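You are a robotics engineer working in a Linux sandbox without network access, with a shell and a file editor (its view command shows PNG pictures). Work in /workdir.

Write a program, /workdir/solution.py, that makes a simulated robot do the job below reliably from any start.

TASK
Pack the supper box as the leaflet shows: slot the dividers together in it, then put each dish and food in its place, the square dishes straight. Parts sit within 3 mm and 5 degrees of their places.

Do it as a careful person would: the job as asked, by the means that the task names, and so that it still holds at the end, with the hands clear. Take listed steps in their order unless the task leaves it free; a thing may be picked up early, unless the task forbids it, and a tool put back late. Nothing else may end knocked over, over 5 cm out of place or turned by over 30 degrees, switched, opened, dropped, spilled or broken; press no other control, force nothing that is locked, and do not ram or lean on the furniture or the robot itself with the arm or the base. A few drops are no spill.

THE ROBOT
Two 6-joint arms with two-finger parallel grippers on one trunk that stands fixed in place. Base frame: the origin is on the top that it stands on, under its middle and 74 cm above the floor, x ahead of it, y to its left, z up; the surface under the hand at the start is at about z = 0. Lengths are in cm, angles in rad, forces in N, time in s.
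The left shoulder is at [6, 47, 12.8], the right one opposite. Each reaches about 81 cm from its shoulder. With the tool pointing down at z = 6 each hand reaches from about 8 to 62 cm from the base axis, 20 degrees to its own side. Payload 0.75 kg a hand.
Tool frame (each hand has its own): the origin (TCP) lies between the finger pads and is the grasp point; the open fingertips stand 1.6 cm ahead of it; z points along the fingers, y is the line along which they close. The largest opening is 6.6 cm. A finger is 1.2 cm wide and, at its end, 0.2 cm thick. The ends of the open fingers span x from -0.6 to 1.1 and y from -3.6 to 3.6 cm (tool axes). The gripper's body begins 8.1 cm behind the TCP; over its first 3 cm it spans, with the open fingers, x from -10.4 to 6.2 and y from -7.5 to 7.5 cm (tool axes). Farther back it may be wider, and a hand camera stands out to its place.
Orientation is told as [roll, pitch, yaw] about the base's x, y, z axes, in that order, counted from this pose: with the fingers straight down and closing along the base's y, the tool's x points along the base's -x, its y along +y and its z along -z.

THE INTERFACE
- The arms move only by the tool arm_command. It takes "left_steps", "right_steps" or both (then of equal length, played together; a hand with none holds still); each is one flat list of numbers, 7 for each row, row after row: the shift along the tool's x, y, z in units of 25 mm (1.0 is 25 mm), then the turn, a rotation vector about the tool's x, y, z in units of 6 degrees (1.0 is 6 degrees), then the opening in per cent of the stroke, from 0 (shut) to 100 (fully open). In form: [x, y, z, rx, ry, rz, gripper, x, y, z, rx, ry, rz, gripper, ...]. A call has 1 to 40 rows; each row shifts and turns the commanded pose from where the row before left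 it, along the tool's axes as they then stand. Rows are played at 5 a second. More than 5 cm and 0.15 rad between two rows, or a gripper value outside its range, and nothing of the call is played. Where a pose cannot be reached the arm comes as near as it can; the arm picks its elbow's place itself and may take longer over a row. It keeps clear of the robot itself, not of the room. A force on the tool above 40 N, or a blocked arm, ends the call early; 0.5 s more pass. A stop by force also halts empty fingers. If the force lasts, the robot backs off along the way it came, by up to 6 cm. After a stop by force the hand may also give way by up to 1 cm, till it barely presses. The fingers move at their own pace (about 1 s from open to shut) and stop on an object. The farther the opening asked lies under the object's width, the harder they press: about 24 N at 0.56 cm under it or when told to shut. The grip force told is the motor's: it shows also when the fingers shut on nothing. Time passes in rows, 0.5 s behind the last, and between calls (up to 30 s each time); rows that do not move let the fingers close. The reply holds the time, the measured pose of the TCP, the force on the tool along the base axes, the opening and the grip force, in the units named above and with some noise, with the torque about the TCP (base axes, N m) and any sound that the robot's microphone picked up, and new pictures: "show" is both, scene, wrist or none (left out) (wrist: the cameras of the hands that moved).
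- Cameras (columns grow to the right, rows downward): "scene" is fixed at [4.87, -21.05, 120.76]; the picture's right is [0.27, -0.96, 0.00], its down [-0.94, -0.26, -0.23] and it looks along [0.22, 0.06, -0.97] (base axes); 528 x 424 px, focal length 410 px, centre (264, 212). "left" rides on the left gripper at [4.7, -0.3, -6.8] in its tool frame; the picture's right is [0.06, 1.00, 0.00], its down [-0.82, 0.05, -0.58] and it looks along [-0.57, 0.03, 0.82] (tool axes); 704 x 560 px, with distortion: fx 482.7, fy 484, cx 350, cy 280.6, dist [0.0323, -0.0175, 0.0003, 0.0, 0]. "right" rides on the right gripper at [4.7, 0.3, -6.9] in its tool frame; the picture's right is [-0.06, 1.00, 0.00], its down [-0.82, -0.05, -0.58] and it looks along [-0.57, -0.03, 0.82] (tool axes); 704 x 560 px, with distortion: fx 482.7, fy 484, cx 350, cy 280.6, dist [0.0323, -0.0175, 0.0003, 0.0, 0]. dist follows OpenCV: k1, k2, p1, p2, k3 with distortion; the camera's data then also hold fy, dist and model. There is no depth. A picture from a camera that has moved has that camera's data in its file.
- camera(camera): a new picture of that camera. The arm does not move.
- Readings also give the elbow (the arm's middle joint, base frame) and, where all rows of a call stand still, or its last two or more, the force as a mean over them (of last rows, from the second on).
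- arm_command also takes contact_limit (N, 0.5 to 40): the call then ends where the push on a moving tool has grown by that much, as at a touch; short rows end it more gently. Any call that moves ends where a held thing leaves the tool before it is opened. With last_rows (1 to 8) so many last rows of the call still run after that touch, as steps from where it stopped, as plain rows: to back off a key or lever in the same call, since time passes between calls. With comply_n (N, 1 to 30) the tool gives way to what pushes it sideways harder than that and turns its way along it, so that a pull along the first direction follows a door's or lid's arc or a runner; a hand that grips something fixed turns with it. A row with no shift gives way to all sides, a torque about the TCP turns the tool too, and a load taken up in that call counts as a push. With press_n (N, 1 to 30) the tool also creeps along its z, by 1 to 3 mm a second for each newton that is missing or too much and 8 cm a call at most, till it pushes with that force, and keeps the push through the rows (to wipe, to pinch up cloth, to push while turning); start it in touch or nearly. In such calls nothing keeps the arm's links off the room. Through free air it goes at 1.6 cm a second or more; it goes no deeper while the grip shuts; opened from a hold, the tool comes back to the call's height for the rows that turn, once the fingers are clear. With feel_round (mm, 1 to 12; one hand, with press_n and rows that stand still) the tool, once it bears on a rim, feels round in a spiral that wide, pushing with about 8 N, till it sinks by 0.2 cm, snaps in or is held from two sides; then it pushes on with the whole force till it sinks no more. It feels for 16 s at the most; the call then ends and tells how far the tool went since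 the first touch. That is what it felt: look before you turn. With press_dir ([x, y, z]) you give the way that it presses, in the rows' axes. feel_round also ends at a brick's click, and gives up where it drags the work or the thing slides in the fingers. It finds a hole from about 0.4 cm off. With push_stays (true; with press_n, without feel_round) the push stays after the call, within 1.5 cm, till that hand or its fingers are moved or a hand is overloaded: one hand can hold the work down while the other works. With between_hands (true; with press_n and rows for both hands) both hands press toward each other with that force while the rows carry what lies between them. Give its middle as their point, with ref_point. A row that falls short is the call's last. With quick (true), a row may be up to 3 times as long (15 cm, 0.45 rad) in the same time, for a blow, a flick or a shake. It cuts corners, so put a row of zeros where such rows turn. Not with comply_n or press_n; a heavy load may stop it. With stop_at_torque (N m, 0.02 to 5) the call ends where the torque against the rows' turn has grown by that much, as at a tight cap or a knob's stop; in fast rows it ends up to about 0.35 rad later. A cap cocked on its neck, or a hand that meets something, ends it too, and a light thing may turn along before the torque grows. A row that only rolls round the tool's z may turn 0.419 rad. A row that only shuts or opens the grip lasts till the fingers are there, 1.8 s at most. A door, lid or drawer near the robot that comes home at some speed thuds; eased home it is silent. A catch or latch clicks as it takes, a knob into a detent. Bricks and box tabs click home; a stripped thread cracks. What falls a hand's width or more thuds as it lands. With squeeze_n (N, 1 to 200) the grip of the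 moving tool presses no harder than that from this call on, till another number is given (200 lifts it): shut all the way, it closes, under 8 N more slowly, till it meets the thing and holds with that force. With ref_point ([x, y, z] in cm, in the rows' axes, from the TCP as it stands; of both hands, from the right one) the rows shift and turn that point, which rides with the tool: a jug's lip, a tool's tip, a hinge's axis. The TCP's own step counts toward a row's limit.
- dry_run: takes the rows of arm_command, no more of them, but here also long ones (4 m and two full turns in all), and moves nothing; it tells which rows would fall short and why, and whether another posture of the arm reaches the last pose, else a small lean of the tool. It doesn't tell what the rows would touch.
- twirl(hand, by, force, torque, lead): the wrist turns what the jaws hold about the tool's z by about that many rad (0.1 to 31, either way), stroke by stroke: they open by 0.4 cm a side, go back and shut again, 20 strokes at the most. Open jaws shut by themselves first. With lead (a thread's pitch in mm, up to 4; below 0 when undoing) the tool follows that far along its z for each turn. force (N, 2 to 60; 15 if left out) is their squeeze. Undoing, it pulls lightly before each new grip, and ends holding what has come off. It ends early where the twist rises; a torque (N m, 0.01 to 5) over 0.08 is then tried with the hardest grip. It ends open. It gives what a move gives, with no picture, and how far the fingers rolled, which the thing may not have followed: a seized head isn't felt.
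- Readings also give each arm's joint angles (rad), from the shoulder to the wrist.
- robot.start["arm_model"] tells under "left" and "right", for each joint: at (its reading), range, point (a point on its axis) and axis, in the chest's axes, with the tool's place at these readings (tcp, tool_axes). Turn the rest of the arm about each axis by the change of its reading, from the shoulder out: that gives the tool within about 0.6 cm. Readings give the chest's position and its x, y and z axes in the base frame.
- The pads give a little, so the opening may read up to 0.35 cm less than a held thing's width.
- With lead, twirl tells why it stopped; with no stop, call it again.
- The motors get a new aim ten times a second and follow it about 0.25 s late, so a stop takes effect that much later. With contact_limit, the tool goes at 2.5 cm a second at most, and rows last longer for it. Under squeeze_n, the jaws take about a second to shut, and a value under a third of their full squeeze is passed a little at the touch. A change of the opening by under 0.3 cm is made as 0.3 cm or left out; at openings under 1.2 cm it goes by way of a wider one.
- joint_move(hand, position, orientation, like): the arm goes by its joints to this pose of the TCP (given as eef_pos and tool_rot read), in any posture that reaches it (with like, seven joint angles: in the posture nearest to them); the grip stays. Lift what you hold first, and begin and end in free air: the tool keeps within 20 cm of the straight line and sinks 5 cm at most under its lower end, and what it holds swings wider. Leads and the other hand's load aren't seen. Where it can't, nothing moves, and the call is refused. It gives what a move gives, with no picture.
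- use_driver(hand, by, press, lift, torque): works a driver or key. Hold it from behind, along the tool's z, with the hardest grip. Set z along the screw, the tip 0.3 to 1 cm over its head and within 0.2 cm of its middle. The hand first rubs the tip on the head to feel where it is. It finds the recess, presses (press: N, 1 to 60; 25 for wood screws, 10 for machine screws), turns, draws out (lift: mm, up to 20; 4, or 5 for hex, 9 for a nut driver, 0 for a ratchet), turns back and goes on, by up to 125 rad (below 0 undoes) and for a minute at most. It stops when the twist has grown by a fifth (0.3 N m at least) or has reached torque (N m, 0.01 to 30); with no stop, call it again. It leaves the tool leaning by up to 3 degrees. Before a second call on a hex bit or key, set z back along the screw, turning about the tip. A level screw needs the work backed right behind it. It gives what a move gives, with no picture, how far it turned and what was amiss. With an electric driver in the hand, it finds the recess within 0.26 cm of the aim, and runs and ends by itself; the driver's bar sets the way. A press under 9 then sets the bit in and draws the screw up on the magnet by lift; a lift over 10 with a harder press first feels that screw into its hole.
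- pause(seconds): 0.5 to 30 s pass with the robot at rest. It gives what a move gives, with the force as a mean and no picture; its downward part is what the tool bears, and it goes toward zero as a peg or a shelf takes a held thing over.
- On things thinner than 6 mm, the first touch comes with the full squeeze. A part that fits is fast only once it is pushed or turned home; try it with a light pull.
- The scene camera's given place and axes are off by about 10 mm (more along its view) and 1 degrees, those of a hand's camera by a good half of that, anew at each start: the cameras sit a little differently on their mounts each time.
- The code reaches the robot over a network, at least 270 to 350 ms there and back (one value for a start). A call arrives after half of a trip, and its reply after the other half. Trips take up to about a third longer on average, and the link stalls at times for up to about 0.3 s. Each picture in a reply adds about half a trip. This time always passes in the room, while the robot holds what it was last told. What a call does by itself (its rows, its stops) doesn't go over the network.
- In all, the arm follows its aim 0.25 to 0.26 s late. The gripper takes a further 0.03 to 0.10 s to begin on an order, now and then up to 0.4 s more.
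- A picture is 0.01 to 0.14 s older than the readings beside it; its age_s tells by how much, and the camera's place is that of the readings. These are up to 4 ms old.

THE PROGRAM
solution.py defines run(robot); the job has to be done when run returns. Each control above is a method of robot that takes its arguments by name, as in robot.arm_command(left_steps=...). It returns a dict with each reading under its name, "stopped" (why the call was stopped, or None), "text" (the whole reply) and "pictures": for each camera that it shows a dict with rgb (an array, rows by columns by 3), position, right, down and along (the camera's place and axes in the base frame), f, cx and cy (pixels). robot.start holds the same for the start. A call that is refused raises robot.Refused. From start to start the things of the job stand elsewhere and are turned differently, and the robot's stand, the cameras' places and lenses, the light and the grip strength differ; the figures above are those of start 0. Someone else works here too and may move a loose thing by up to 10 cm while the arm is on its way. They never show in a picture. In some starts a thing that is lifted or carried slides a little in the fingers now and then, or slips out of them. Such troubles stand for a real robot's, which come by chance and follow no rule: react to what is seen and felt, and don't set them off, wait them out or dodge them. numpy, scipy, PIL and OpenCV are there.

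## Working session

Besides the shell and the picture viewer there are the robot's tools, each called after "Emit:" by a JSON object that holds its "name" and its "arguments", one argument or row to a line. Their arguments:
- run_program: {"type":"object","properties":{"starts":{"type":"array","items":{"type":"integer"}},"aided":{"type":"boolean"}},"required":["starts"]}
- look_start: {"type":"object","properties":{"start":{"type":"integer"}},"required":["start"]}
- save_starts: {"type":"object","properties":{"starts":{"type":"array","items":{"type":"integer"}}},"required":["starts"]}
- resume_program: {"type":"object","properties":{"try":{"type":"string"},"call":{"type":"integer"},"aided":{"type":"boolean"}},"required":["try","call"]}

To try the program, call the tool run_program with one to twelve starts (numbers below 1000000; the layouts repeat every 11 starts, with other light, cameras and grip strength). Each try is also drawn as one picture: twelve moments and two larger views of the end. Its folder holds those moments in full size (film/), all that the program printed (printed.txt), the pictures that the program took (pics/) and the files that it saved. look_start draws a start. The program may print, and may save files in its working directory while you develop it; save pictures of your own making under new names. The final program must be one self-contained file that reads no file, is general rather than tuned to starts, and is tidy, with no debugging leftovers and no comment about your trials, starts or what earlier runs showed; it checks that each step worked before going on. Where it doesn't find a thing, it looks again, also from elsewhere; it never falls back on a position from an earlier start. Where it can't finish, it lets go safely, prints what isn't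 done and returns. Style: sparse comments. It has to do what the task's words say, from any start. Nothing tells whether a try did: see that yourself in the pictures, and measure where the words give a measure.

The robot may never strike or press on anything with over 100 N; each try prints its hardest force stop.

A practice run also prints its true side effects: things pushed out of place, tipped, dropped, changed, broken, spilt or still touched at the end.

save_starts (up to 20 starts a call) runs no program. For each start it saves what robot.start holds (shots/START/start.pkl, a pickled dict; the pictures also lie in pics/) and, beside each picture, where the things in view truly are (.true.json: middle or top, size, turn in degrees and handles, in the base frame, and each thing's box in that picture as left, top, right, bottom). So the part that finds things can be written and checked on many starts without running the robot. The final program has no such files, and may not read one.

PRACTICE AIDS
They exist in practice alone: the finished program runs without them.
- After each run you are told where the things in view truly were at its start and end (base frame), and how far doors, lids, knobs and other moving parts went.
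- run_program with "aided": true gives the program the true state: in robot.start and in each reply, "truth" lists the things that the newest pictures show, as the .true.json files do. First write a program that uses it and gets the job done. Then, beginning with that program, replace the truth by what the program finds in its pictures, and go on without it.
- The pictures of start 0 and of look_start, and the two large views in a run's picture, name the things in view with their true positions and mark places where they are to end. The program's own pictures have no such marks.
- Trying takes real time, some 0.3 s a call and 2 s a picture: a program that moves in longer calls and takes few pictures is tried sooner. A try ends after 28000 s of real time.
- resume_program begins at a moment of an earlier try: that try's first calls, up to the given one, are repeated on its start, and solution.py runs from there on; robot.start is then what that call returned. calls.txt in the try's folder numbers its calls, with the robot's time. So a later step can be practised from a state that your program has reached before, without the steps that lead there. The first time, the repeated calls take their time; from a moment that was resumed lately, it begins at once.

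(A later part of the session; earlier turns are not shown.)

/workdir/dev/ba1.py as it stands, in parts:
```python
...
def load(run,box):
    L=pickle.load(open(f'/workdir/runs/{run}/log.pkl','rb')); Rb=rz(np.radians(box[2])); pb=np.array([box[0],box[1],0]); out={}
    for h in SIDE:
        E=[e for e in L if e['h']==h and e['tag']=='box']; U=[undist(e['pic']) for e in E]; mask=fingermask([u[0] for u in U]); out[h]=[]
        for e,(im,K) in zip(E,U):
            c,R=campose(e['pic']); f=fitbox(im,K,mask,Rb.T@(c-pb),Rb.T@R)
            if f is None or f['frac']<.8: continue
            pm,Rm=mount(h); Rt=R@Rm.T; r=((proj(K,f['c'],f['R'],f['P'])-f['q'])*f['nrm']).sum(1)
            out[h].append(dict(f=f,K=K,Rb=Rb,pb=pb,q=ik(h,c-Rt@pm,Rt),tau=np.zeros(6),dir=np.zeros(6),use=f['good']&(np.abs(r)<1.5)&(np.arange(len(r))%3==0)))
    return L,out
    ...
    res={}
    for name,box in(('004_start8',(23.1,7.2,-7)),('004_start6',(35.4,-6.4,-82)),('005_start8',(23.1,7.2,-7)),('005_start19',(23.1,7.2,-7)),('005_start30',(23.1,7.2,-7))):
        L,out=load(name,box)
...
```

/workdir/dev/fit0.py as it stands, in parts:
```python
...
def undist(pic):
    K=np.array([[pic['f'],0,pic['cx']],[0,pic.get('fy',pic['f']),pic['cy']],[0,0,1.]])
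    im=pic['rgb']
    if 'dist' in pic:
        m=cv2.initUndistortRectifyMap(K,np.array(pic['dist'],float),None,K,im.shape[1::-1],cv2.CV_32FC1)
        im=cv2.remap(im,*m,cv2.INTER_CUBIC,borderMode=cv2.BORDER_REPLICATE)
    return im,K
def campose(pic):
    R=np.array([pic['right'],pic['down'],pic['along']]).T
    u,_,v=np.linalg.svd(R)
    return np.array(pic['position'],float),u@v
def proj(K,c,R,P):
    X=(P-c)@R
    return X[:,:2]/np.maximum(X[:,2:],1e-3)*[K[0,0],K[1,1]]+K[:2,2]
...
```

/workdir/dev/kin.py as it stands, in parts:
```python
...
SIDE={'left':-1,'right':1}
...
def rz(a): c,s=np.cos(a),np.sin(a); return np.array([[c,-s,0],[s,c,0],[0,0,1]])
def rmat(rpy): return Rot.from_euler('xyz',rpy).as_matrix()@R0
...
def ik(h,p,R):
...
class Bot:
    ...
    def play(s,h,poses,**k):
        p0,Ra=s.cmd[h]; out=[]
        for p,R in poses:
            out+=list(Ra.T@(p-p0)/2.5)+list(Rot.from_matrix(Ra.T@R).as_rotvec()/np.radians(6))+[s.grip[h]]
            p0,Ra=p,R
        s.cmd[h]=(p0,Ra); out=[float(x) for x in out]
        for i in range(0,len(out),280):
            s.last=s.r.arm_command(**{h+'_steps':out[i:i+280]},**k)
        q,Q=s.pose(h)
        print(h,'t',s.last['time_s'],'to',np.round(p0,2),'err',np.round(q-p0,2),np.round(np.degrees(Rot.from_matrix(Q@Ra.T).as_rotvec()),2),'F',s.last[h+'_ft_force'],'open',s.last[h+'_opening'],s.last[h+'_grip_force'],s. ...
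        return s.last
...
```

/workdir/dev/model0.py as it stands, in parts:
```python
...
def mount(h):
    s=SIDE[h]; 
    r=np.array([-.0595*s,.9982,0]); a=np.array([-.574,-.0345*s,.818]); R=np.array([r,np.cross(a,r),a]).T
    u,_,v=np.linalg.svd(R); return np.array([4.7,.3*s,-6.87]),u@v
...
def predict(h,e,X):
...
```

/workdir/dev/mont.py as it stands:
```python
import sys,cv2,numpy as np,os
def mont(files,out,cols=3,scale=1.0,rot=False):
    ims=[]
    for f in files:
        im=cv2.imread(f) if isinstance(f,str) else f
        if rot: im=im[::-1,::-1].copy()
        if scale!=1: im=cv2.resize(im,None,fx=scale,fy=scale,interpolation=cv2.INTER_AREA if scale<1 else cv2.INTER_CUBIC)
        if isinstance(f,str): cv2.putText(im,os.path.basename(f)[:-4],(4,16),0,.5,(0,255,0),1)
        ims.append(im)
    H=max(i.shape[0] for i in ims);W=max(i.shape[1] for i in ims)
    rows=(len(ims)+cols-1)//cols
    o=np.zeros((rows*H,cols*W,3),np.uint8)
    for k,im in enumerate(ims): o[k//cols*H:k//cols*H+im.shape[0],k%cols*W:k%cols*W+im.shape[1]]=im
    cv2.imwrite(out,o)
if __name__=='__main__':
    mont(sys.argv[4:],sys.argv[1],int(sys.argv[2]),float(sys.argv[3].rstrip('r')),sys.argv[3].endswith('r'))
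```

View /workdir/start0/pics/000_scene.png

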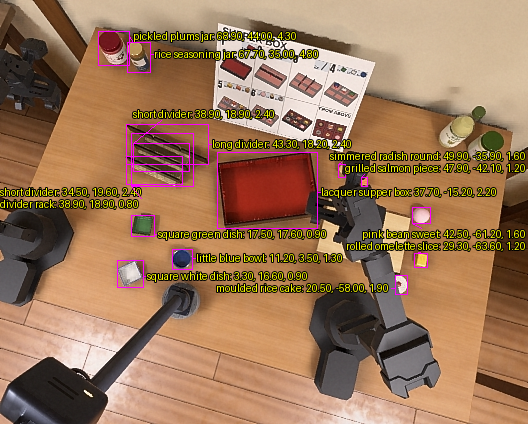

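```bash
cd /workdir; ls runs/003_start0 runs/003_start0/pics runs/005_start8/pics | head -120; cat shots/0/pics/*scene.true.json | head -c 5000
```

```text
runs/003_start0:
calls.txt
film
film.png
log.pkl
pics
printed.txt
solution.py

runs/003_start0/pics:
000_left.json
000_left.png
000_right.json
000_right.png
000_scene.json
000_scene.png
006_right.json
006_right.png
008_right.json
008_right.png
010_right.json
010_right.png
013_right.json
013_right.png
015_right.json
015_right.png
017_right.json
017_right.png
020_right.json
020_right.png
022_right.json
022_right.png
025_right.json
025_right.png
030_left.json
030_left.png
032_left.json
032_left.png
036_left.json
036_left.png
038_left.json
038_left.png
042_left.json
042_left.png
045_left.json
045_left.png
046_scene.json
046_scene.png

runs/005_start8/pics:
000_left.json
000_left.png
000_right.json
000_right.png
000_scene.json
000_scene.png
005_left.json
005_left.png
008_left.json
008_left.png
010_left.json
010_left.png
013_left.json
013_left.png
015_left.json
015_left.png
018_left.json
018_left.png
021_left.json
021_left.png
023_left.json
023_left.png
026_left.json
026_left.png
028_left.json
028_left.png
031_left.json
031_left.png
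033_left.json
033_left.png
036_left.json
036_left.png
038_left.json
038_left.png
042_right.json
042_right.png
045_right.json
045_right.png
047_right.json
047_right.png
050_right.json
050_right.png
053_right.json
053_right.png
055_right.json
055_right.png
058_right.json
058_right.png
060_right.json
060_right.png
063_right.json
063_right.png
065_right.json
065_right.png
068_right.json
068_right.png
071_right.json
071_right.png
073_right.json
073_right.png
076_right.json
076_right.png
081_left.json
081_left.png
083_left.json
083_left.png
086_left.json
086_left.png
088_left.json
088_left.png
{"time_s": 0.0, "things": [{"name": "lacquer supper box", "centre": [37.7, -15.2, 2.2], "size": [28.2, 19.2, 4.4], "yaw": -67.0, "tilt": 0, "foot_top_z": [0.0, 4.4], "box": [217, 152, 317, 228]}, {"name": "long divider", "centre": [43.3, 18.2, 2.4], "size": [26.8, 0.6, 3.6], "yaw": -99.0, "tilt": 0, "foot_top_z": [0.6, 4.2], "box": [126, 124, 208, 164]}, {"name": "short divider", "centre": [34.5, 19.6, 2.4], "size": [17.8, 0.6, 3.6], "yaw": -99.0, "tilt": 0, "foot_top_z": [0.6, 4.2], "box": [126, 156, 182, 184]}, {"name": "short divider", "centre": [38.9, 18.9, 2.4], "size": [17.8, 0.6, 3.6], "yaw": -99.0, "tilt": 0, "foot_top_z": [0.6, 4.2], "box": [133, 143, 189, 171]}, {"name": "little blue bowl", "centre": [11.2, 3.5, 1.3], "size": [5.4, 5.4, 2.5], "yaw": -157.0, "tilt": 0, "foot_top_z": [0.0, 2.5], "box": [172, 249, 192, 269]}, {"name": "square white dish", "centre": [3.3, 16.6, 0.9], "size": [5.7, 5.7, 1.8], "yaw": 41.0, "tilt": 0, "foot_top_z": [0.0, 1.8], "box": [117, 260, 143, 287]}, {"name": "square green dish", "centre": [17.5, 17.6, 0.9], "size": [5.7, 5.7, 1.8], "yaw": -172.0, "tilt": 0, "foot_top_z": [0.0, 1.8], "box": [131, 215, 154, 236]}, {"name": "simmered radish round",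 "centre": [49.9, -35.9, 1.6], "size": [3.5, 3.5, 3.1], "yaw": -104.0, "tilt": 0, "foot_top_z": [0.0, 3.1], "box": [338, 164, 345, 177]}, {"name": "grilled salmon piece", "centre": [47.9, -42.1, 1.2], "size": [4.0, 2.6, 2.3], "yaw": 10.0, "tilt": 0, "foot_top_z": [0.0, 2.3], "box": [361, 177, 367, 186]}, {"name": "rolled omelette slice", "centre": [29.3, -63.6, 1.2], "size": [3.8, 2.8, 2.4], "yaw": 1.0, "tilt": 0, "foot_top_z": [0.0, 2.4], "box": [414, 253, 427, 267]}, {"name": "moulded rice cake", "centre": [20.5, -58.0, 1.9], "size": [5.2, 5.2, 3.8], "yaw": 84.0, "tilt": 0, "foot_top_z": [0.0, 3.8], "box": [395, 275, 407, 294]}, {"name": "lidded soy pot", "centre": [35.1, -45.0, 3.7], "size": [3.8, 3.8, 4.9], "yaw": 158.0, "tilt": 0, "foot_top_z": [1.2, 6.1]}, {"name": "pink bean sweet", "centre": [42.5, -61.2, 1.6], "size": [4.8, 4.8, 3.1], "yaw": -164.0, "tilt": 0, "foot_top_z": [0.0, 3.1], "box": [412, 207, 430, 223]}, {"name": "pickled plums jar", "centre": [68.9, 44.0, 4.3], "size": [7.0, 7.0, 8.5], "yaw": -78.0, "tilt": 0, "foot_top_z": [0.0, 8.5], "box": [98, 31, 129, 65]}, {"name": "divider rack", "centre": [38.9, 18.9, 0.8], "size": [15.0, 12.2, 1.6], "yaw": -99.0, "tilt": 0, "foot_top_z": [0.0, 1.6], "box": [131, 133, 193, 186]}, {"name": "rice seasoning jar", "centre": [67.7, 35.0, 4.8], "size": [4.8, 4.8, 9.5], "yaw": -96.0, "tilt": 0, "foot_top_z": [0.0, 9.5], "box": [127, 42, 150, 72]}]}
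```

```bash
cd /workdir; python dev/mont.py w/a.png 3 0.75 runs/003_start0/pics/0{06,10,13,15,17,20,22,25}_right.png runs/003_start0/pics/0{30,32,36,38}_left.png
```

```text
(no output)
```

View /workdir/w/a.png

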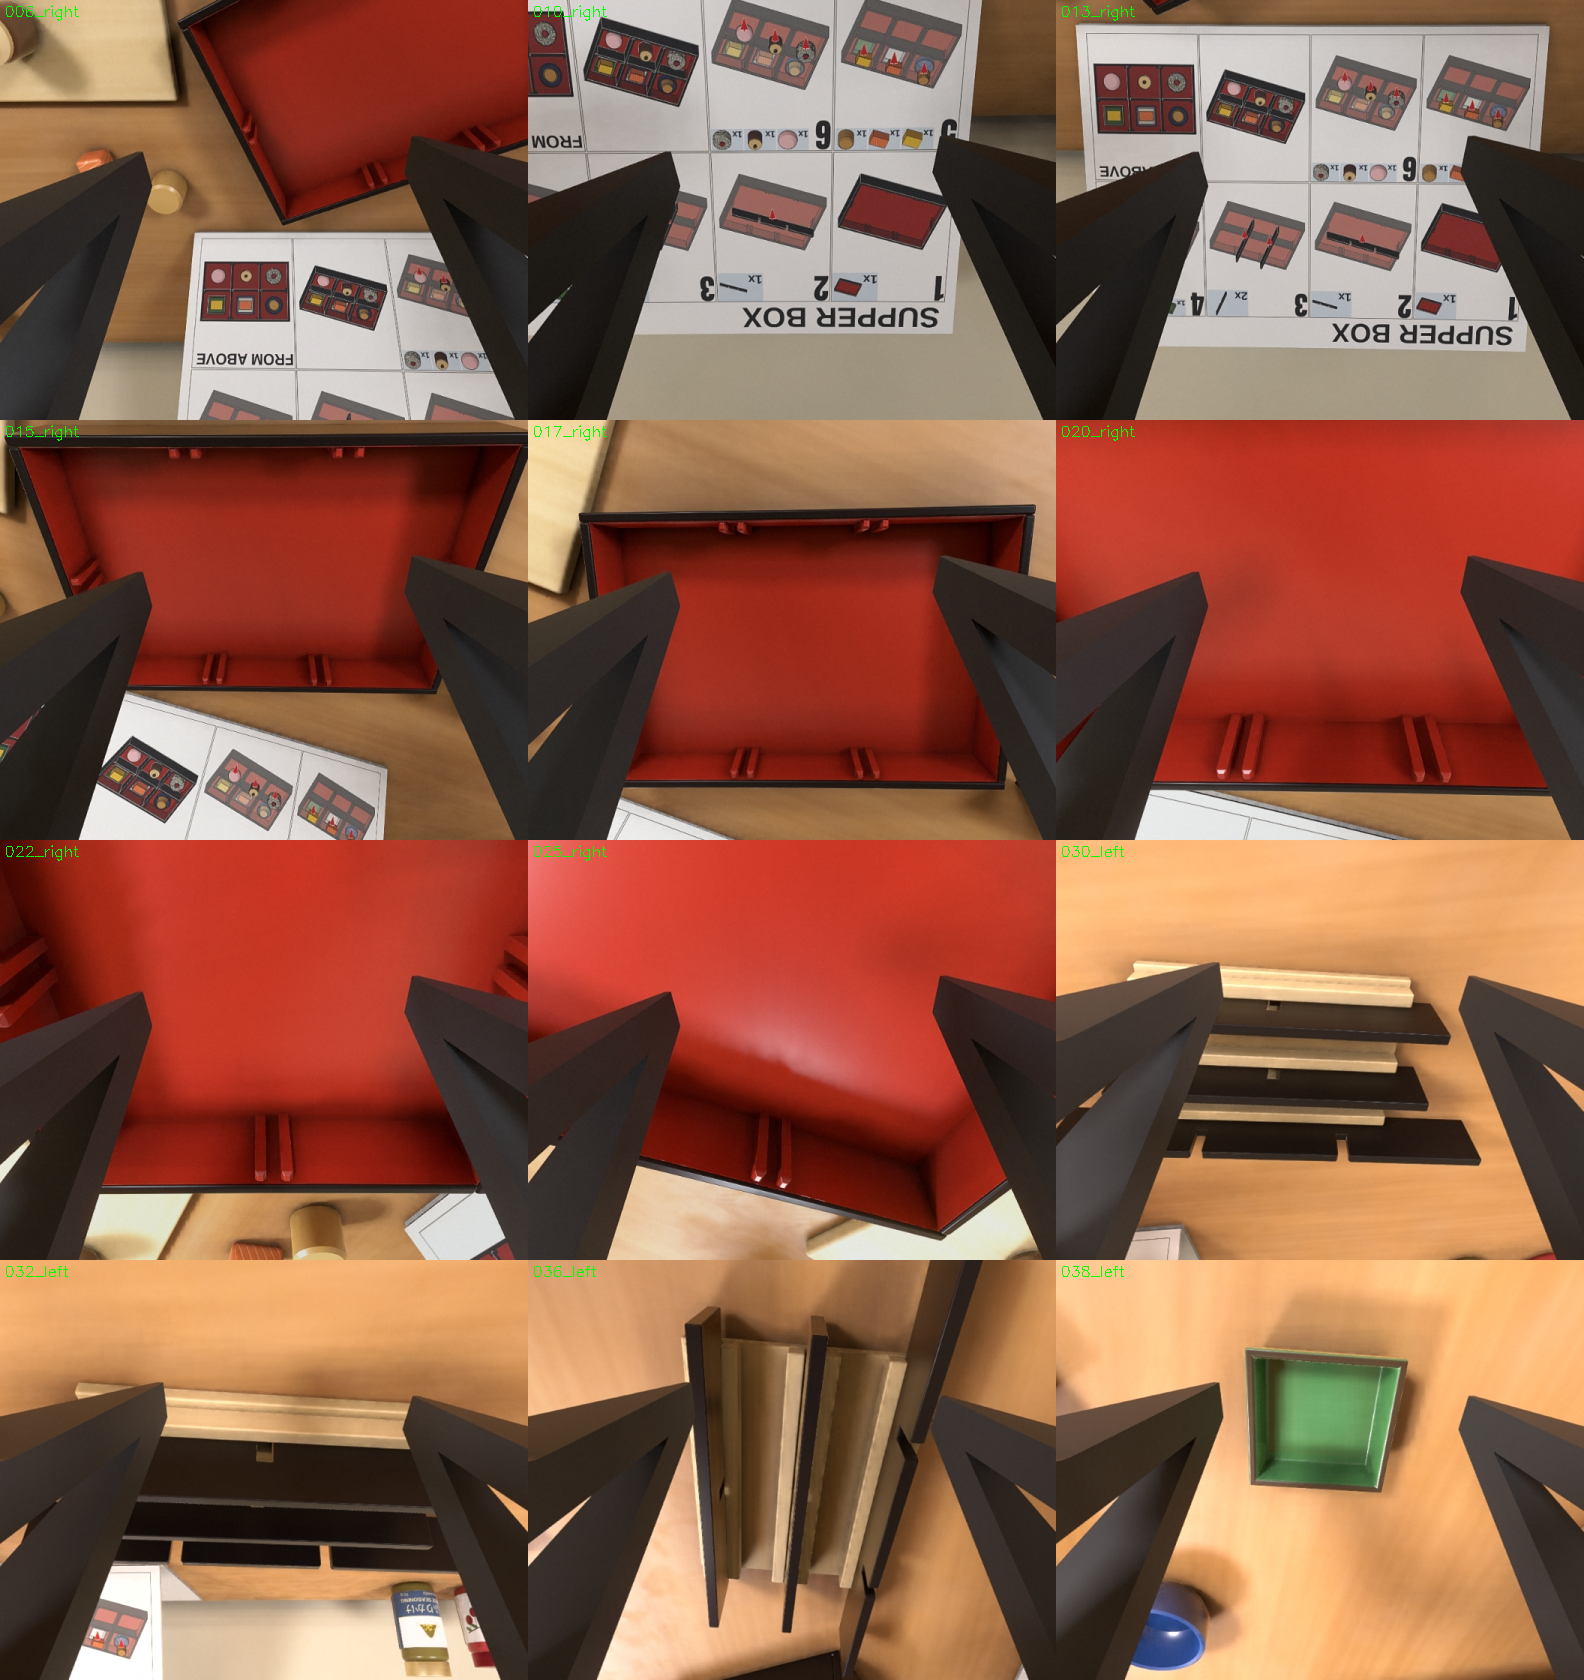

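```bash
cd /workdir; cat > /tmp/a.py <<'E'
import sys; sys.path.insert(0,'/workdir/dev')
from fit0 import *
from mont import mont
L=pickle.load(open('/workdir/runs/005_start8/log.pkl','rb'))
print([(e['tag'],e['h']) for e in L if e['tag']!='box'])
E=[e for e in L if e['tag']=='open' and e['h']=='left']
ims=[(255*(undist(e['pic'])[0][...,::-1]/255.)**.55).astype(np.uint8) for e in E]
O=[(255*(undist(e['pic'])[0][...,::-1]/255.)**.6).astype(np.uint8) for e in L if e['tag']=='other']
mont([ims[0],ims[2],ims[5]]+O[:3],'/workdir/w/a.png',3,.85)
E
python /tmp/a.py
```

```text
[('open', 'left'), ('open', 'left'), ('open', 'left'), ('open', 'left'), ('open', 'left'), ('open', 'left'), ('open', 'left'), ('open', 'right'), ('open', 'right'), ('open', 'right'), ('open', 'right'), ('open', 'right'), ('open', 'right'), ('open', 'right'), ('other', 'right'), ('other', 'right'), ('other', 'right'), ('other', 'right'), ('other', 'right'), ('other', 'right'), ('other', 'right'), ('other', 'right'), ('other', 'right'), ('other', 'right'), ('other', 'right')]
```

View /workdir/w/a.png

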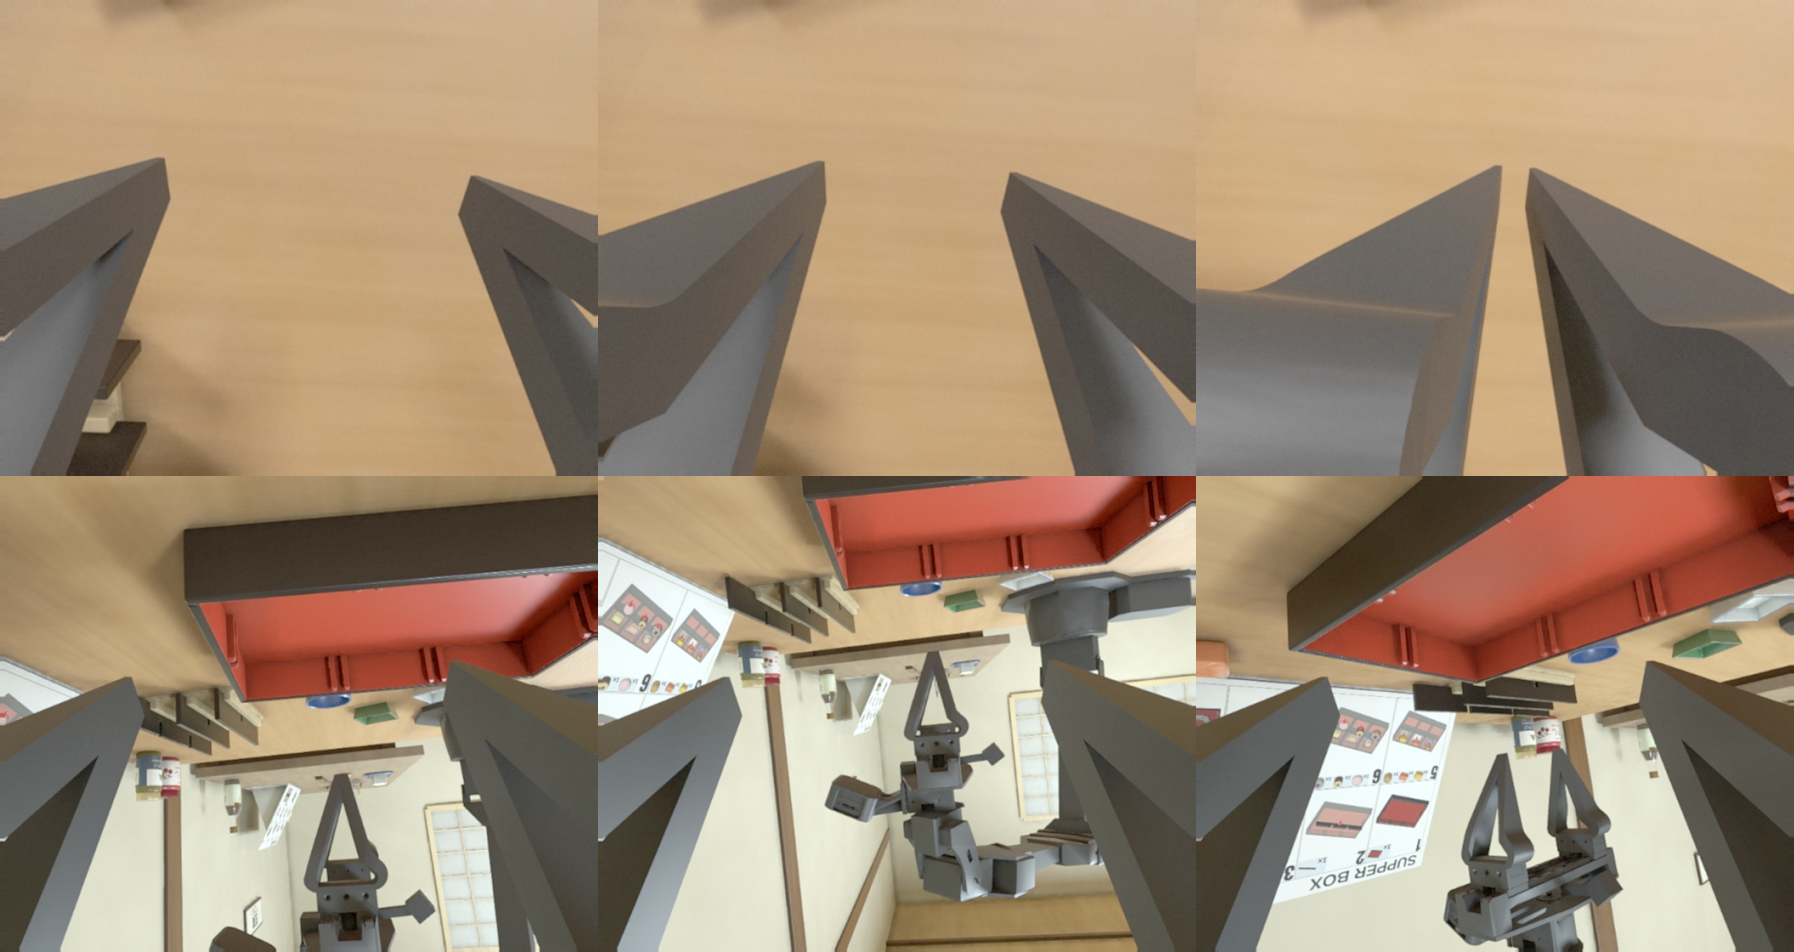

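```bash
cd /workdir; cat > dev/fing.py <<'E'
import sys; sys.path.insert(0,'/workdir/dev')
from model0 import *
from mont import mont
cal=pickle.load(open('/workdir/w/cal2.2.pkl','rb'))
def edges(F,op):
    xa,xb,zt,t,xd,xe,ye,y0,xc=F
    P=[];T=[];ID=[]
    for s in(1,-1):
        y=op/2+y0
        A=np.array([xa,y,zt]);B=np.array([xb,y,zt]);C=np.array([xc,y+t,zt]);D=np.array([xd,y,-4.]);E=np.array([xe,y+ye,-2.])
        for k,(a,b,n,lo,hi) in enumerate(((D,A,40,0,.96),(A,B,8,.2,.8),(B,C,2,.4,.6),(C,E,40,.05,1))):
            u=np.linspace(lo,hi,n)[:,None]; P.append((a+u*(b-a))*[1,s,1]); T.append(np.tile((b-a)*[1,s,1]*s,(n,1))); ID+=[k+4*(s<0)]*n
    return np.vstack(P),np.vstack(T),np.array(ID)
def srch(lin,uv,n,r):
    s=np.arange(-r-2,r+2.01,.5); xy=(uv[:,None]+s[None,:,None]*n[:,None]).astype(np.float32)
    f=cv2.remap(lin,xy[...,0],xy[...,1],cv2.INTER_LINEAR); g=f[:,4:]-f[:,:-4]; ss=s[2:-2]
    k=np.argmax(g[:,1:-1],1)+1;i=np.arange(len(k)); a,b,c=g[i,k-1],g[i,k],g[i,k+1]
    q=uv+(ss[k]+.5*np.clip((a-c)/(2*np.minimum(a-2*b+c,-1e-6)),-1,1))[:,None]*n
    return q,(b>.05)&(q[:,0]>5)&(q[:,0]<698)&(q[:,1]>5)&(q[:,1]<554)
D=[]
for run in('005_start8','005_start19','005_start30'):
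    L=pickle.load(open(f'/workdir/runs/{run}/log.pkl','rb'))
    for h in SIDE:
        X=cal[run,h]; pm,Rm=mount(h); c=pm+X['mnt'][:3]; R=Rot.from_rotvec(X['mnt'][3:]).as_matrix()@Rm
        V=[]
        for e in L:
            if e['tag']=='open' and e['h']==h and e['read'][h+'_opening']>2:
                im,K=undist(e['pic']); V.append(dict(im=im,lin=((im/255.)**2.2).mean(2).astype(np.float32),K=K,op=e['read'][h+'_opening']))
        D.append(dict(run=run,h=h,c=c,R=R,V=V))
F0=np.array([-.45,.45,1.6,.2,-1.8,1.4,1.1,0,.45]); x=np.r_[F0,np.zeros(6*len(D))]
def cam(d,m):
    Q=Rot.from_rotvec(m[3:]).as_matrix(); return Q@d['c']+m[:3],Q@d['R']
for r in(40,25,15,8,4,3):
    for j,d in enumerate(D):
        c,R=cam(d,x[9+6*j:15+6*j])
        for v in d['V']:
            P,T,ID=edges(x[:9],v['op']); uv=proj(v['K'],c,R,P); t=proj(v['K'],c,R,P+.01*T)-uv; t/=np.linalg.norm(t,axis=1)[:,None]
            n=np.c_[t[:,1],-t[:,0]]
            if (n[0]@(np.array([350,300])-uv[0]))<0: n=-n
            v['n']=n; v['q'],v['g']=srch(v['lin'],uv,n,r); v['ID']=ID
            if r>8: v['g']&=(ID%4!=2)
    def res(x):
        o=[]
        for j,d in enumerate(D):
            m=x[9+6*j:15+6*j]; c,R=cam(d,m)
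            for v in d['V']: o.append(((proj(v['K'],c,R,edges(x[:9],v['op'])[0])-v['q'])*v['n']).sum(1)[v['g']])
        return np.concatenate(o+[(x[9:].reshape(-1,6)/[.04,.04,.06,.002,.002,.03]).ravel()*.7,(x[:9]-F0)/3])
    o=least_squares(res,x,loss='soft_l1',f_scale=max(r/8,.4),max_nfev=15); x=o.x
    print(r,np.median(np.abs(o.fun)),x[:9])
ims=[]
for j,d in enumerate(D):
    m=x[9+6*j:15+6*j]; c,R=cam(d,m); print(d['run'],d['h'],m[:3],np.degrees(m[3:]),c-mount(d['h'])[0],np.degrees(Rot.from_matrix(R@mount(d['h'])[1].T).as_rotvec()))
    for v in d['V'][::3]:
        P,T,ID=edges(x[:9],v['op']); uv=proj(v['K'],c,R,P); e=((uv-v['q'])*v['n']).sum(1)
        print('    ',v['op'],np.array([np.median(e[(ID==k)&v['g']]) for k in range(8)]))
    v=d['V'][0]; im=(255*(v['im'][...,::-1]/255.)**.6).astype(np.uint8).copy()
    for u in proj(v['K'],c,R,edges(x[:9],v['op'])[0]): cv2.circle(im,tuple(np.round(u).astype(int)),1,(0,255,0),-1)
    ims.append(im)
mont(ims,'/workdir/w/a.png',3,.7)
E
OMP_NUM_THREADS=1 python dev/fing.py
```

```text
40 0.9980593056959337 [-0.616 -4.301  3.037 -0.08  -1.684  1.776  1.255  0.237  0.57 ]
25 0.743770376364921 [ 0.123  0.45   8.058 -1.787 -1.402  1.683  1.257  0.259 -0.751]
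15 0.8572628569810306 [ 0.167 -1.481  6.767 -1.832 -1.463  1.639  1.254  0.235 -0.413]
8 0.6812523221254949 [ 17.713   0.45  127.924 -44.885  -1.834   1.615   1.194   0.431 -28.647]
4 0.8246432107167411 [ 17.718   0.45  127.924 -44.884  -1.701   1.621   1.212   0.33  -28.644]
3 0.4877937446435542 [ 17.712   0.45  127.929 -44.878  -1.504   1.619   1.283   0.241 -28.627]
005_start8 left [-0.035 -0.023 -0.015] [ 0.215  0.012 -0.477] [-0.117 -0.443  0.284] [-0.037  0.133 -0.248]
     6.6 [ 0.102    nan    nan -0.654  0.018    nan    nan -0.349]
     2.61 [-0.602    nan    nan  0.364 -0.423    nan    nan -0.435]
005_start8 right [ 0.014 -0.001 -0.002] [ 0.083  0.412 -0.091] [0.137 0.243 0.824] [0.316 0.834 0.442]
     6.6 [ 1.271    nan    nan  0.191 -2.713    nan    nan    nan]
     2.61 [-0.315    nan    nan -0.571    nan    nan    nan  0.164]
005_start19 left [-0.043  0.017  0.04 ] [ 0.053 -0.129 -0.507] [-0.293 -0.088  0.188] [-0.065 -0.14  -0.453]
     6.61 [ 1.059    nan    nan -0.201 -0.092    nan    nan  0.137]
     2.58 [ 0.261    nan    nan  0.186  0.342    nan    nan -0.488]
005_start19 right [-0.011 -0.028 -0.017] [-0.109 -0.081 -1.079] [ 0.207 -0.214 -0.078] [ 0.461 -0.6   -0.453]
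     6.61 [ 0.792    nan    nan -0.038  3.368    nan    nan    nan]
     2.58 [ 0.448    nan    nan -0.332  0.396    nan    nan  1.03 ]
005_start30 left [-0.06   0.016  0.02 ] [-0.074 -0.402  0.138] [-0.526  0.281 -0.095] [ 0.233 -0.181  0.172]
     6.6 [ 0.047    nan    nan -0.398  1.069    nan    nan -0.291]
     2.6 [-0.113    nan    nan  0.251  0.2      nan    nan -0.145]
005_start30 right [-0.018  0.029  0.019] [-0.56   0.308 -1.266] [-0.538  0.657 -0.176] [-1.029 -0.016 -0.931]
     6.6 [ 0.219    nan    nan -0.028    nan    nan    nan    nan]
     2.6 [-0.65     nan    nan -0.05   1.574    nan    nan  1.076]
numpy/_core/fromnumeric.py:3860: RuntimeWarning: Mean of empty slice.
  return _methods._mean(a, axis=axis, dtype=dtype,
numpy/_core/_methods.py:144: RuntimeWarning: invalid value encountered in scalar divide
  ret = ret.dtype.type(ret / rcount)
```

```bash
cd /workdir; cat > /tmp/a.py <<'E'
exec(open('/workdir/dev/fing.py').read().split('F0=np')[0])
d=D[0];v=d['V'][0]
for u,y in(((194,186),-3.3),((200,232),-3.3),((555,207),3.3),((540,252),3.3),((100,470),-3.3),((655,555),3.3)):
    r=d['R']@np.linalg.solve(v['K'],[u[0],u[1],1]); print(u,d['c']+r*(y-d['c'][1])/r[1])
ims=[(255*(v['im'][170:290,x:x+120,::-1]/255.)**.6).astype(np.uint8) for v,x in((d['V'][0],120),(d['V'][0],510),(D[1]['V'][0],110),(D[1]['V'][0],520))]
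mont(ims,'/workdir/w/a.png',4,3.5)
E
python /tmp/a.py
```

```text
(194, 186) [ 0.844 -3.3    1.625]
(200, 232) [-0.096 -3.3    1.602]
(555, 207) [0.874 3.3   1.426]
(540, 252) [-0.095  3.3    1.434]
(100, 470) [-0.519 -3.3   -3.233]
(655, 555) [-1.179  3.3   -3.72 ]
```

View /workdir/w/a.png

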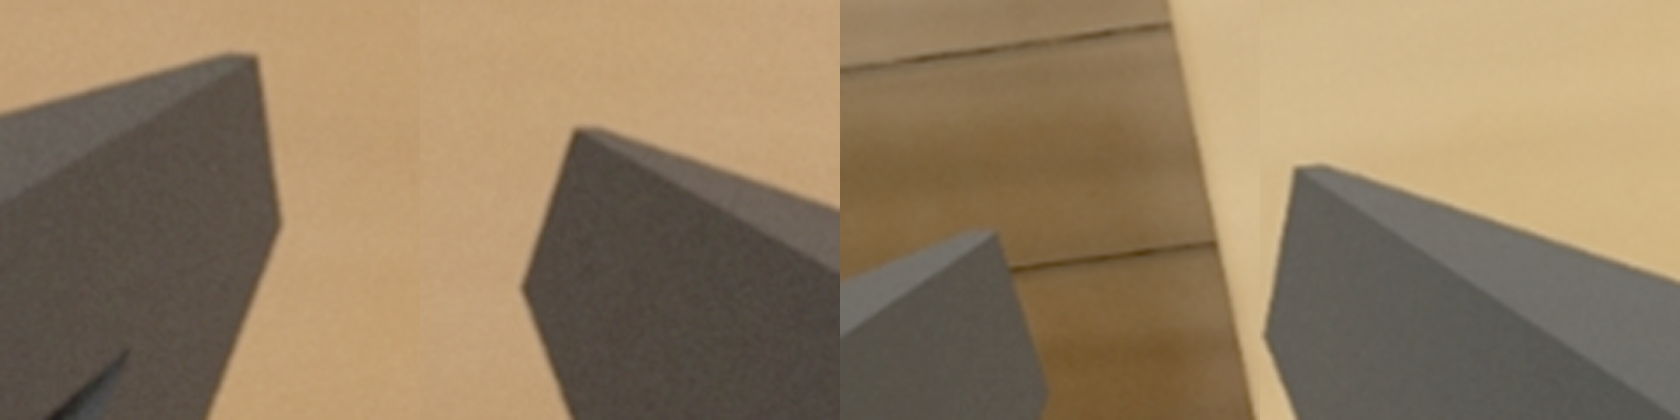

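```bash
cd /workdir; sed -i 's/F0=np.array(\[.*\]); x=/F0=np.array([-.1,.85,1.55,.15,-.95,1.6,1.2,0,.85]); x=/; s/(x\[:9\]-F0)\/3/(x[:9]-F0)*max(r,4)\/2/; s/for r in(40,25,15,8,4,3)/for r in(40,25,15,8,5,4,3,3)/' dev/fing.py; OMP_NUM_THREADS=1 python dev/fing.py 2>&1 | grep -v Warn
```

```text
  return _methods._mean(a, axis=axis, dtype=dtype,
  ret = ret.dtype.type(ret / rcount)
40 0.974827442576764 [-0.439  0.569  4.696 -0.059 -1.615  2.292  1.795  0.188  0.764]
25 0.8641422587259348 [-0.527  0.778  3.978 -0.22  -1.458  2.107  1.911  0.195  0.714]
15 0.786012805253697 [-0.514  0.939  2.153 -0.224 -1.287  1.648  1.29   0.182  0.709]
8 0.6310918319565058 [-0.552  0.674  2.25  -0.271 -1.336  1.636  1.351  0.201  0.694]
5 0.5577471027156269 [-0.508  0.816  2.159 -0.22  -1.306  1.618  1.377  0.182  0.7  ]
4 0.4874716361886168 [-0.479  0.747  2.108 -0.18  -1.275  1.615  1.405  0.167  0.711]
3 0.4397200626631541 [-0.468  0.671  2.086 -0.17  -1.253  1.605  1.448  0.161  0.72 ]
3 0.42855423222551403 [-0.461  0.852  2.075 -0.16  -1.244  1.602  1.459  0.157  0.721]
005_start8 left [-0.019 -0.01   0.005] [ 0.654  0.039 -0.194] [-0.1   -0.357  0.297] [0.402 0.158 0.036]
     6.6 [-0.611  3.052    nan -0.     0.411  1.822    nan -0.247]
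     2.61 [ 0.136 -2.978    nan  0.088 -0.42     nan    nan -0.029]
005_start8 right [ 0.022 -0.025  0.021] [-0.156  0.242 -0.669] [0.169 0.144 0.859] [ 0.079  0.663 -0.137]
     6.6 [-0.382  2.975    nan -0.082    nan    nan    nan    nan]
     2.61 [-0.732    nan    nan -0.014 -1.229 -2.386    nan  0.312]
005_start19 left [-0.02   0.029  0.041] [ 0.4   -0.044 -0.27 ] [-0.278 -0.016  0.18 ] [ 0.283 -0.056 -0.215]
     6.61 [-0.92   1.925    nan  0.128 -0.483  1.75     nan  0.141]
     2.58 [ 0.463 -3.244    nan -0.049 -0.08  -3.915    nan -0.279]
005_start19 right [ 0.023 -0.046 -0.042] [ 0.21   0.285 -1.103] [ 0.197 -0.195 -0.132] [ 0.782 -0.235 -0.48 ]
     6.61 [-1.232  1.215    nan -0.205    nan    nan    nan    nan]
     2.58 [-0.232 -3.86     nan -0.027  0.805 -2.263    nan  0.383]
005_start30 left [-0.032  0.023 -0.   ] [-0.015 -0.238  0.229] [-0.517  0.301 -0.127] [ 0.291 -0.017  0.263]
     6.6 [-0.334  2.186    nan -0.056 -0.139  2.299    nan  0.078]
     2.6 [ 0.195 -3.861    nan  0.158  0.115 -3.909    nan -0.237]
005_start30 right [ 0.09   0.003 -0.166] [-1.6   -0.933 -0.644] [-0.29   0.548 -0.286] [-2.071 -1.256 -0.312]
     6.6 [ 0.02   3.369    nan -0.131  0.611    nan    nan  1.415]
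     2.6 [-1.114    nan    nan  0.242  0.705 -1.029    nan -0.322]
```

View /workdir/w/a.png

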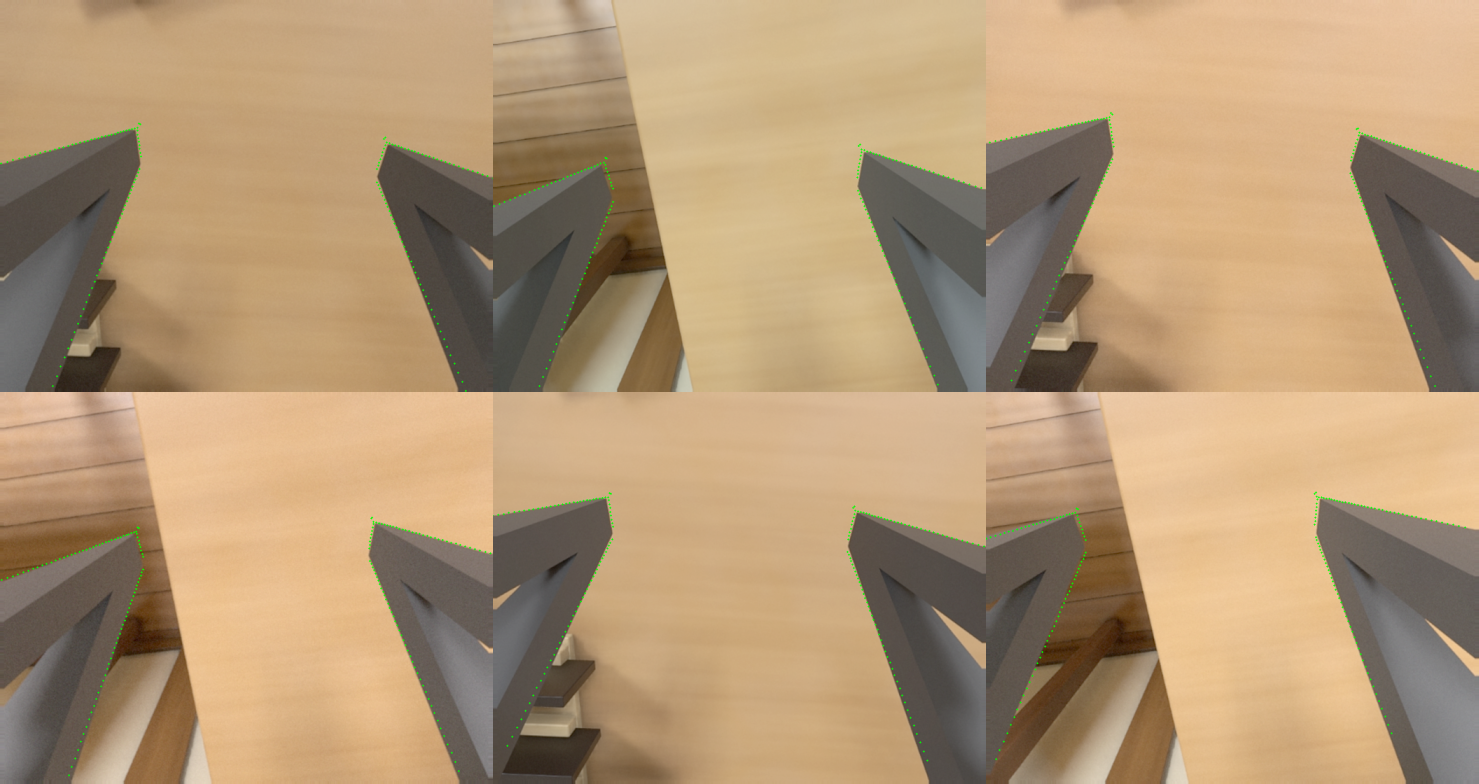

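```bash
cd /workdir; cat > /tmp/a.py <<'E'
exec(open('/workdir/dev/fing.py').read().split('F0=np')[0])
def line(lin,a,b,sg,lo,hi):
    for r in(6,3,3):
        u=np.linspace(lo,hi,30)[:,None]; uv=a+u*(b-a); t=(b-a)/np.linalg.norm(b-a); n=np.array([t[1],-t[0]])*sg
        q,g=srch(lin,uv,np.tile(n,(30,1)),r); q=q[g]
        if len(q)<8: return None
        vx,vy,x0,y0=cv2.fitLine(q.astype(np.float32),cv2.DIST_HUBER,0,.01,.01).ravel(); d=np.array([vx,vy]);p=np.array([x0,y0])
        a=p+d*((a-p)@d); b=p+d*((b-p)@d)
    return np.cross([*a,1],[*b,1])
out=[]
for d in D:
    rows=[]
    for v in d['V']:
        g=cv2.GaussianBlur(v['im'][...,0],(0,0),1)<100
        n,l,st,_=cv2.connectedComponentsWithStats(g.astype(np.uint8))
        for s in(-1,1):
            if d['h']=='right' and s==-1 and v['op']>3: continue
            tip=proj(v['K'],d['c'],d['R'],np.array([[.4,s*v['op']/2,1.6]]))[0]
            x0,y0=(tip-[70,70]).astype(int); m=g[y0:y0+140,x0:x0+140].astype(np.uint8)
            c=max(cv2.findContours(m,0,1)[0],key=len)[:,0]+[x0,y0]
            B=c[np.argmax(-s*c[:,0]*.9-c[:,1])].astype(float)
            dirs=lambda P:(lambda w:w/np.linalg.norm(w))(np.diff(proj(v['K'],d['c'],d['R'],np.array(P)*[1,s,1]+[0,s*v['op']/2,0]),axis=0)[0])
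            d1=dirs([[.85,0,1.6],[-.1,0,1.6]]); d2=dirs([[-.1,0,1.6],[-1,0,-4]]); d3=dirs([[.85,.15,1.6],[1.6,1.2,-2]])
            A=B+d1*46
            l1=line(v['lin'],B,A,-s,.15,.8); l2=line(v['lin'],A,A+d2*120,-s,.08,1); C=B+[s*6,0]; l3=line(v['lin'],C,C+d3*100,s,.08,1); l4=line(v['lin'],B,C,s,.35,.65)
            if l1 is None or l2 is None or l3 is None: continue
            a=np.cross(l1,l2); b=np.cross(l1,l3); rows.append((s,v['op'],a[:2]/a[2],b[:2]/b[2],l2,l3))
    res=[]
    for k in(2,3):
        def f(x): return np.concatenate([proj(v['K'],d['c'],d['R'],(rz(x[3])@np.array([x[0],r[0]*(r[1]/2+x[1]),x[2]]))[None]+[0,x[4],0])[0]-r[k] for r in rows])
        o=least_squares(f,[0,0,1.6,0,0]); print(d['run'],d['h'],len(rows),'AB'[k-2],o.x*[1,1,1,57.3,1],np.abs(o.fun).max().round(2))
E
python /tmp/a.py
```

```text
005_start8 left 8 A [-0.112 -0.019  1.509  0.504  0.015] 0.63
005_start8 left 8 B [ 0.935 -0.006  1.538  0.67   0.006] 0.91
005_start8 right 5 A [-0.15  -0.018  1.482  0.434  0.023] 0.51
005_start8 right 5 B [ 0.949 -0.018  1.461  0.729  0.03 ] 1.16
005_start19 left 8 A [-0.148  0.001  1.547  0.568 -0.02 ] 0.57
005_start19 left 8 B [ 0.903  0.012  1.562  0.576 -0.03 ] 0.89
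005_start19 right 5 A [-0.174 -0.     1.573  0.877  0.032] 0.36
005_start19 right 5 B [0.886 0.013 1.603 1.12  0.043] 0.43
005_start30 left 8 A [-0.106 -0.015  1.51  -0.08  -0.019] 0.92
005_start30 left 8 B [ 0.937 -0.009  1.522 -0.171 -0.031] 0.51
005_start30 right 3 A [ 0.006  8.322  1.515  0.834 -8.375] 0.66
005_start30 right 3 B [  0.74  -13.878   1.527   0.773  13.828] 0.28
```

```bash
cd /workdir; cat >> /tmp/a.py <<'E'
    d['rows']=rows
D=D[:5]; K=D[0]['V'][0]['K']
def f(x,det=False):
    o=[]
    A=np.array([x[0],0,x[2]]);B=np.array([x[1],0,x[2]]);Dd=np.array([x[3],x[4],-3.]);C=np.array([x[1]+x[8],x[5],x[2]]);E=np.array([x[6],x[7],-1.])
    for j,d in enumerate(D):
        m=x[9+6*j:15+6*j]; Q=Rot.from_rotvec(m[3:]).as_matrix(); c,R=Q@d['c']+m[:3],Q@d['R']
        for s,op,a,b,l2,l3 in d['rows']:
            uv=proj(K,c,R,(np.array([A,B,Dd,C,E])+[0,op/2,0])*[1,s,1]); h=np.c_[uv,np.ones(5)]
            lb=np.cross(h[0],h[1]); l2=l2/np.hypot(*l2[:2]); l3=l3/np.hypot(*l3[:2]); lb/=np.hypot(*lb[:2])
            o.append([*(uv[0]-a),lb@[*b,1],l2@h[2]*.5,l3@h[3],l3@h[4]])
    if det: return np.array(o)
    return np.r_[np.ravel(o),(x[9:].reshape(-1,6)/[.04,.04,.06,.002,.002,.03]).ravel()*.3,x[8]*100]
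o=least_squares(f,np.r_[-.13,.92,1.53,-1,0,.15,1.4,.9,0,np.zeros(30)]); print(o.x[:9]); print(o.x[9:].reshape(-1,6)*[1,1,1,57.3,57.3,57.3]); print(f(o.x,1).std(0))
E
python /tmp/a.py | tail -8
```

```text
005_start30 right 3 B [  0.74  -13.878   1.527   0.773  13.828] 0.28
[-0.153  0.853  1.544 -1.773  0.448  0.168  1.358  1.298 -0.   ]
[[-0.011 -0.016 -0.018 -0.025  0.017 -0.469]
 [ 0.029 -0.021  0.009  0.189 -0.09  -0.485]
 [-0.011  0.022  0.011 -0.089 -0.026 -0.475]
 [ 0.02  -0.037 -0.025  0.041 -0.152 -1.017]
 [-0.028  0.022 -0.01  -0.074  0.037  0.207]]
[0.425 0.425 0.414 0.27  0.233 0.183]
```

```bash
cd /workdir; cat > /tmp/a.py <<'E'
import sys; sys.path.insert(0,'/workdir/dev')
from fit0 import *
from mont import mont
L=pickle.load(open('/workdir/runs/005_start8/log.pkl','rb'))
O=[(255*(undist(e['pic'])[0][::-1,::-1,::-1]/255.)**.6).astype(np.uint8) for e in L if e['tag']=='other']
mont(O[3:],'/workdir/w/a.png',4,.6)
E
python /tmp/a.py
```

```text
(no output)
```

View /workdir/w/a.png

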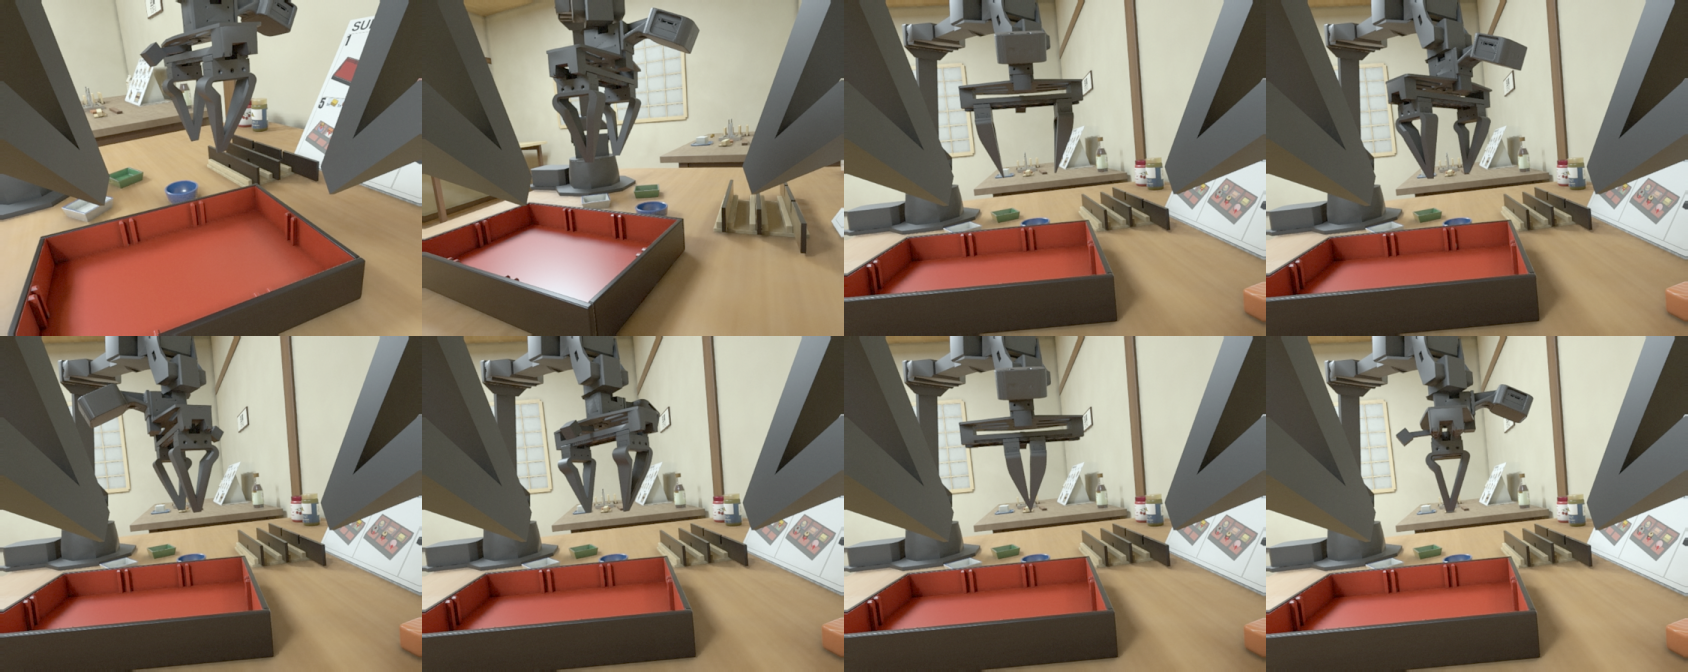

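```bash
cd /workdir; cat > /tmp/a.py <<'E'
import sys; sys.path.insert(0,'/workdir/dev')
from model0 import *
from mont import mont
cal=pickle.load(open('/workdir/w/cal2.2.pkl','rb'))
run='005_start8'
L=pickle.load(open(f'/workdir/runs/{run}/log.pkl','rb'))
O=[e for e in L if e['tag']=='other']
def cam(h,q): return predict(h,dict(q=q,tau=np.zeros(6),dir=np.zeros(6)),cal[run,h])
ims=[]
for k,ax in((5,1),(9,1),(10,0)):
    e=O[k]; im,K=undist(e['pic']); c,R=campose(e['pic']); pm,Rm=mount('right'); Rt=R@Rm.T
    c,R=cam('right',ik('right',c-Rt@pm,Rt))
    cl,Rl=cam('left',ik('left',np.array(e['read']['left_eef_pos']),rmat(e['read']['left_tool_rot'])))
    X=cal[run,'left']; pm,Rm=mount('left'); Rt=Rl@(Rot.from_rotvec(X['mnt'][3:]).as_matrix()@Rm).T; pt=cl-Rt@(pm+X['mnt'][:3])
    s=50; u,v=np.meshgrid(np.arange(-6*s,6*s)/s,np.arange(-9*s,3*s)/s); P=np.zeros(u.shape+(3,)); P[...,ax]=u; P[...,2]=v
    uv=proj(K,c,R,P.reshape(-1,3)@Rt.T+pt).reshape(u.shape+(2,)).astype(np.float32)
    o=cv2.remap((255*(im[...,::-1]/255.)**.7).astype(np.uint8),uv[...,0],uv[...,1],cv2.INTER_CUBIC)
    for i in range(0,600,50):
        for j in range(0,600,50): cv2.drawMarker(o,(i,j),(0,0,255) if i==300 or j==450 else (0,255,0),0,7,1)
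    ims.append(o); print(Rt.T@(c-pt))
mont(ims,'/workdir/w/a.png',3,1)
E
python /tmp/a.py
```

```text
[-37.625  -1.272  -1.127]
[-37.511  -1.157  -1.164]
[  1.007 -37.563  -1.248]
```

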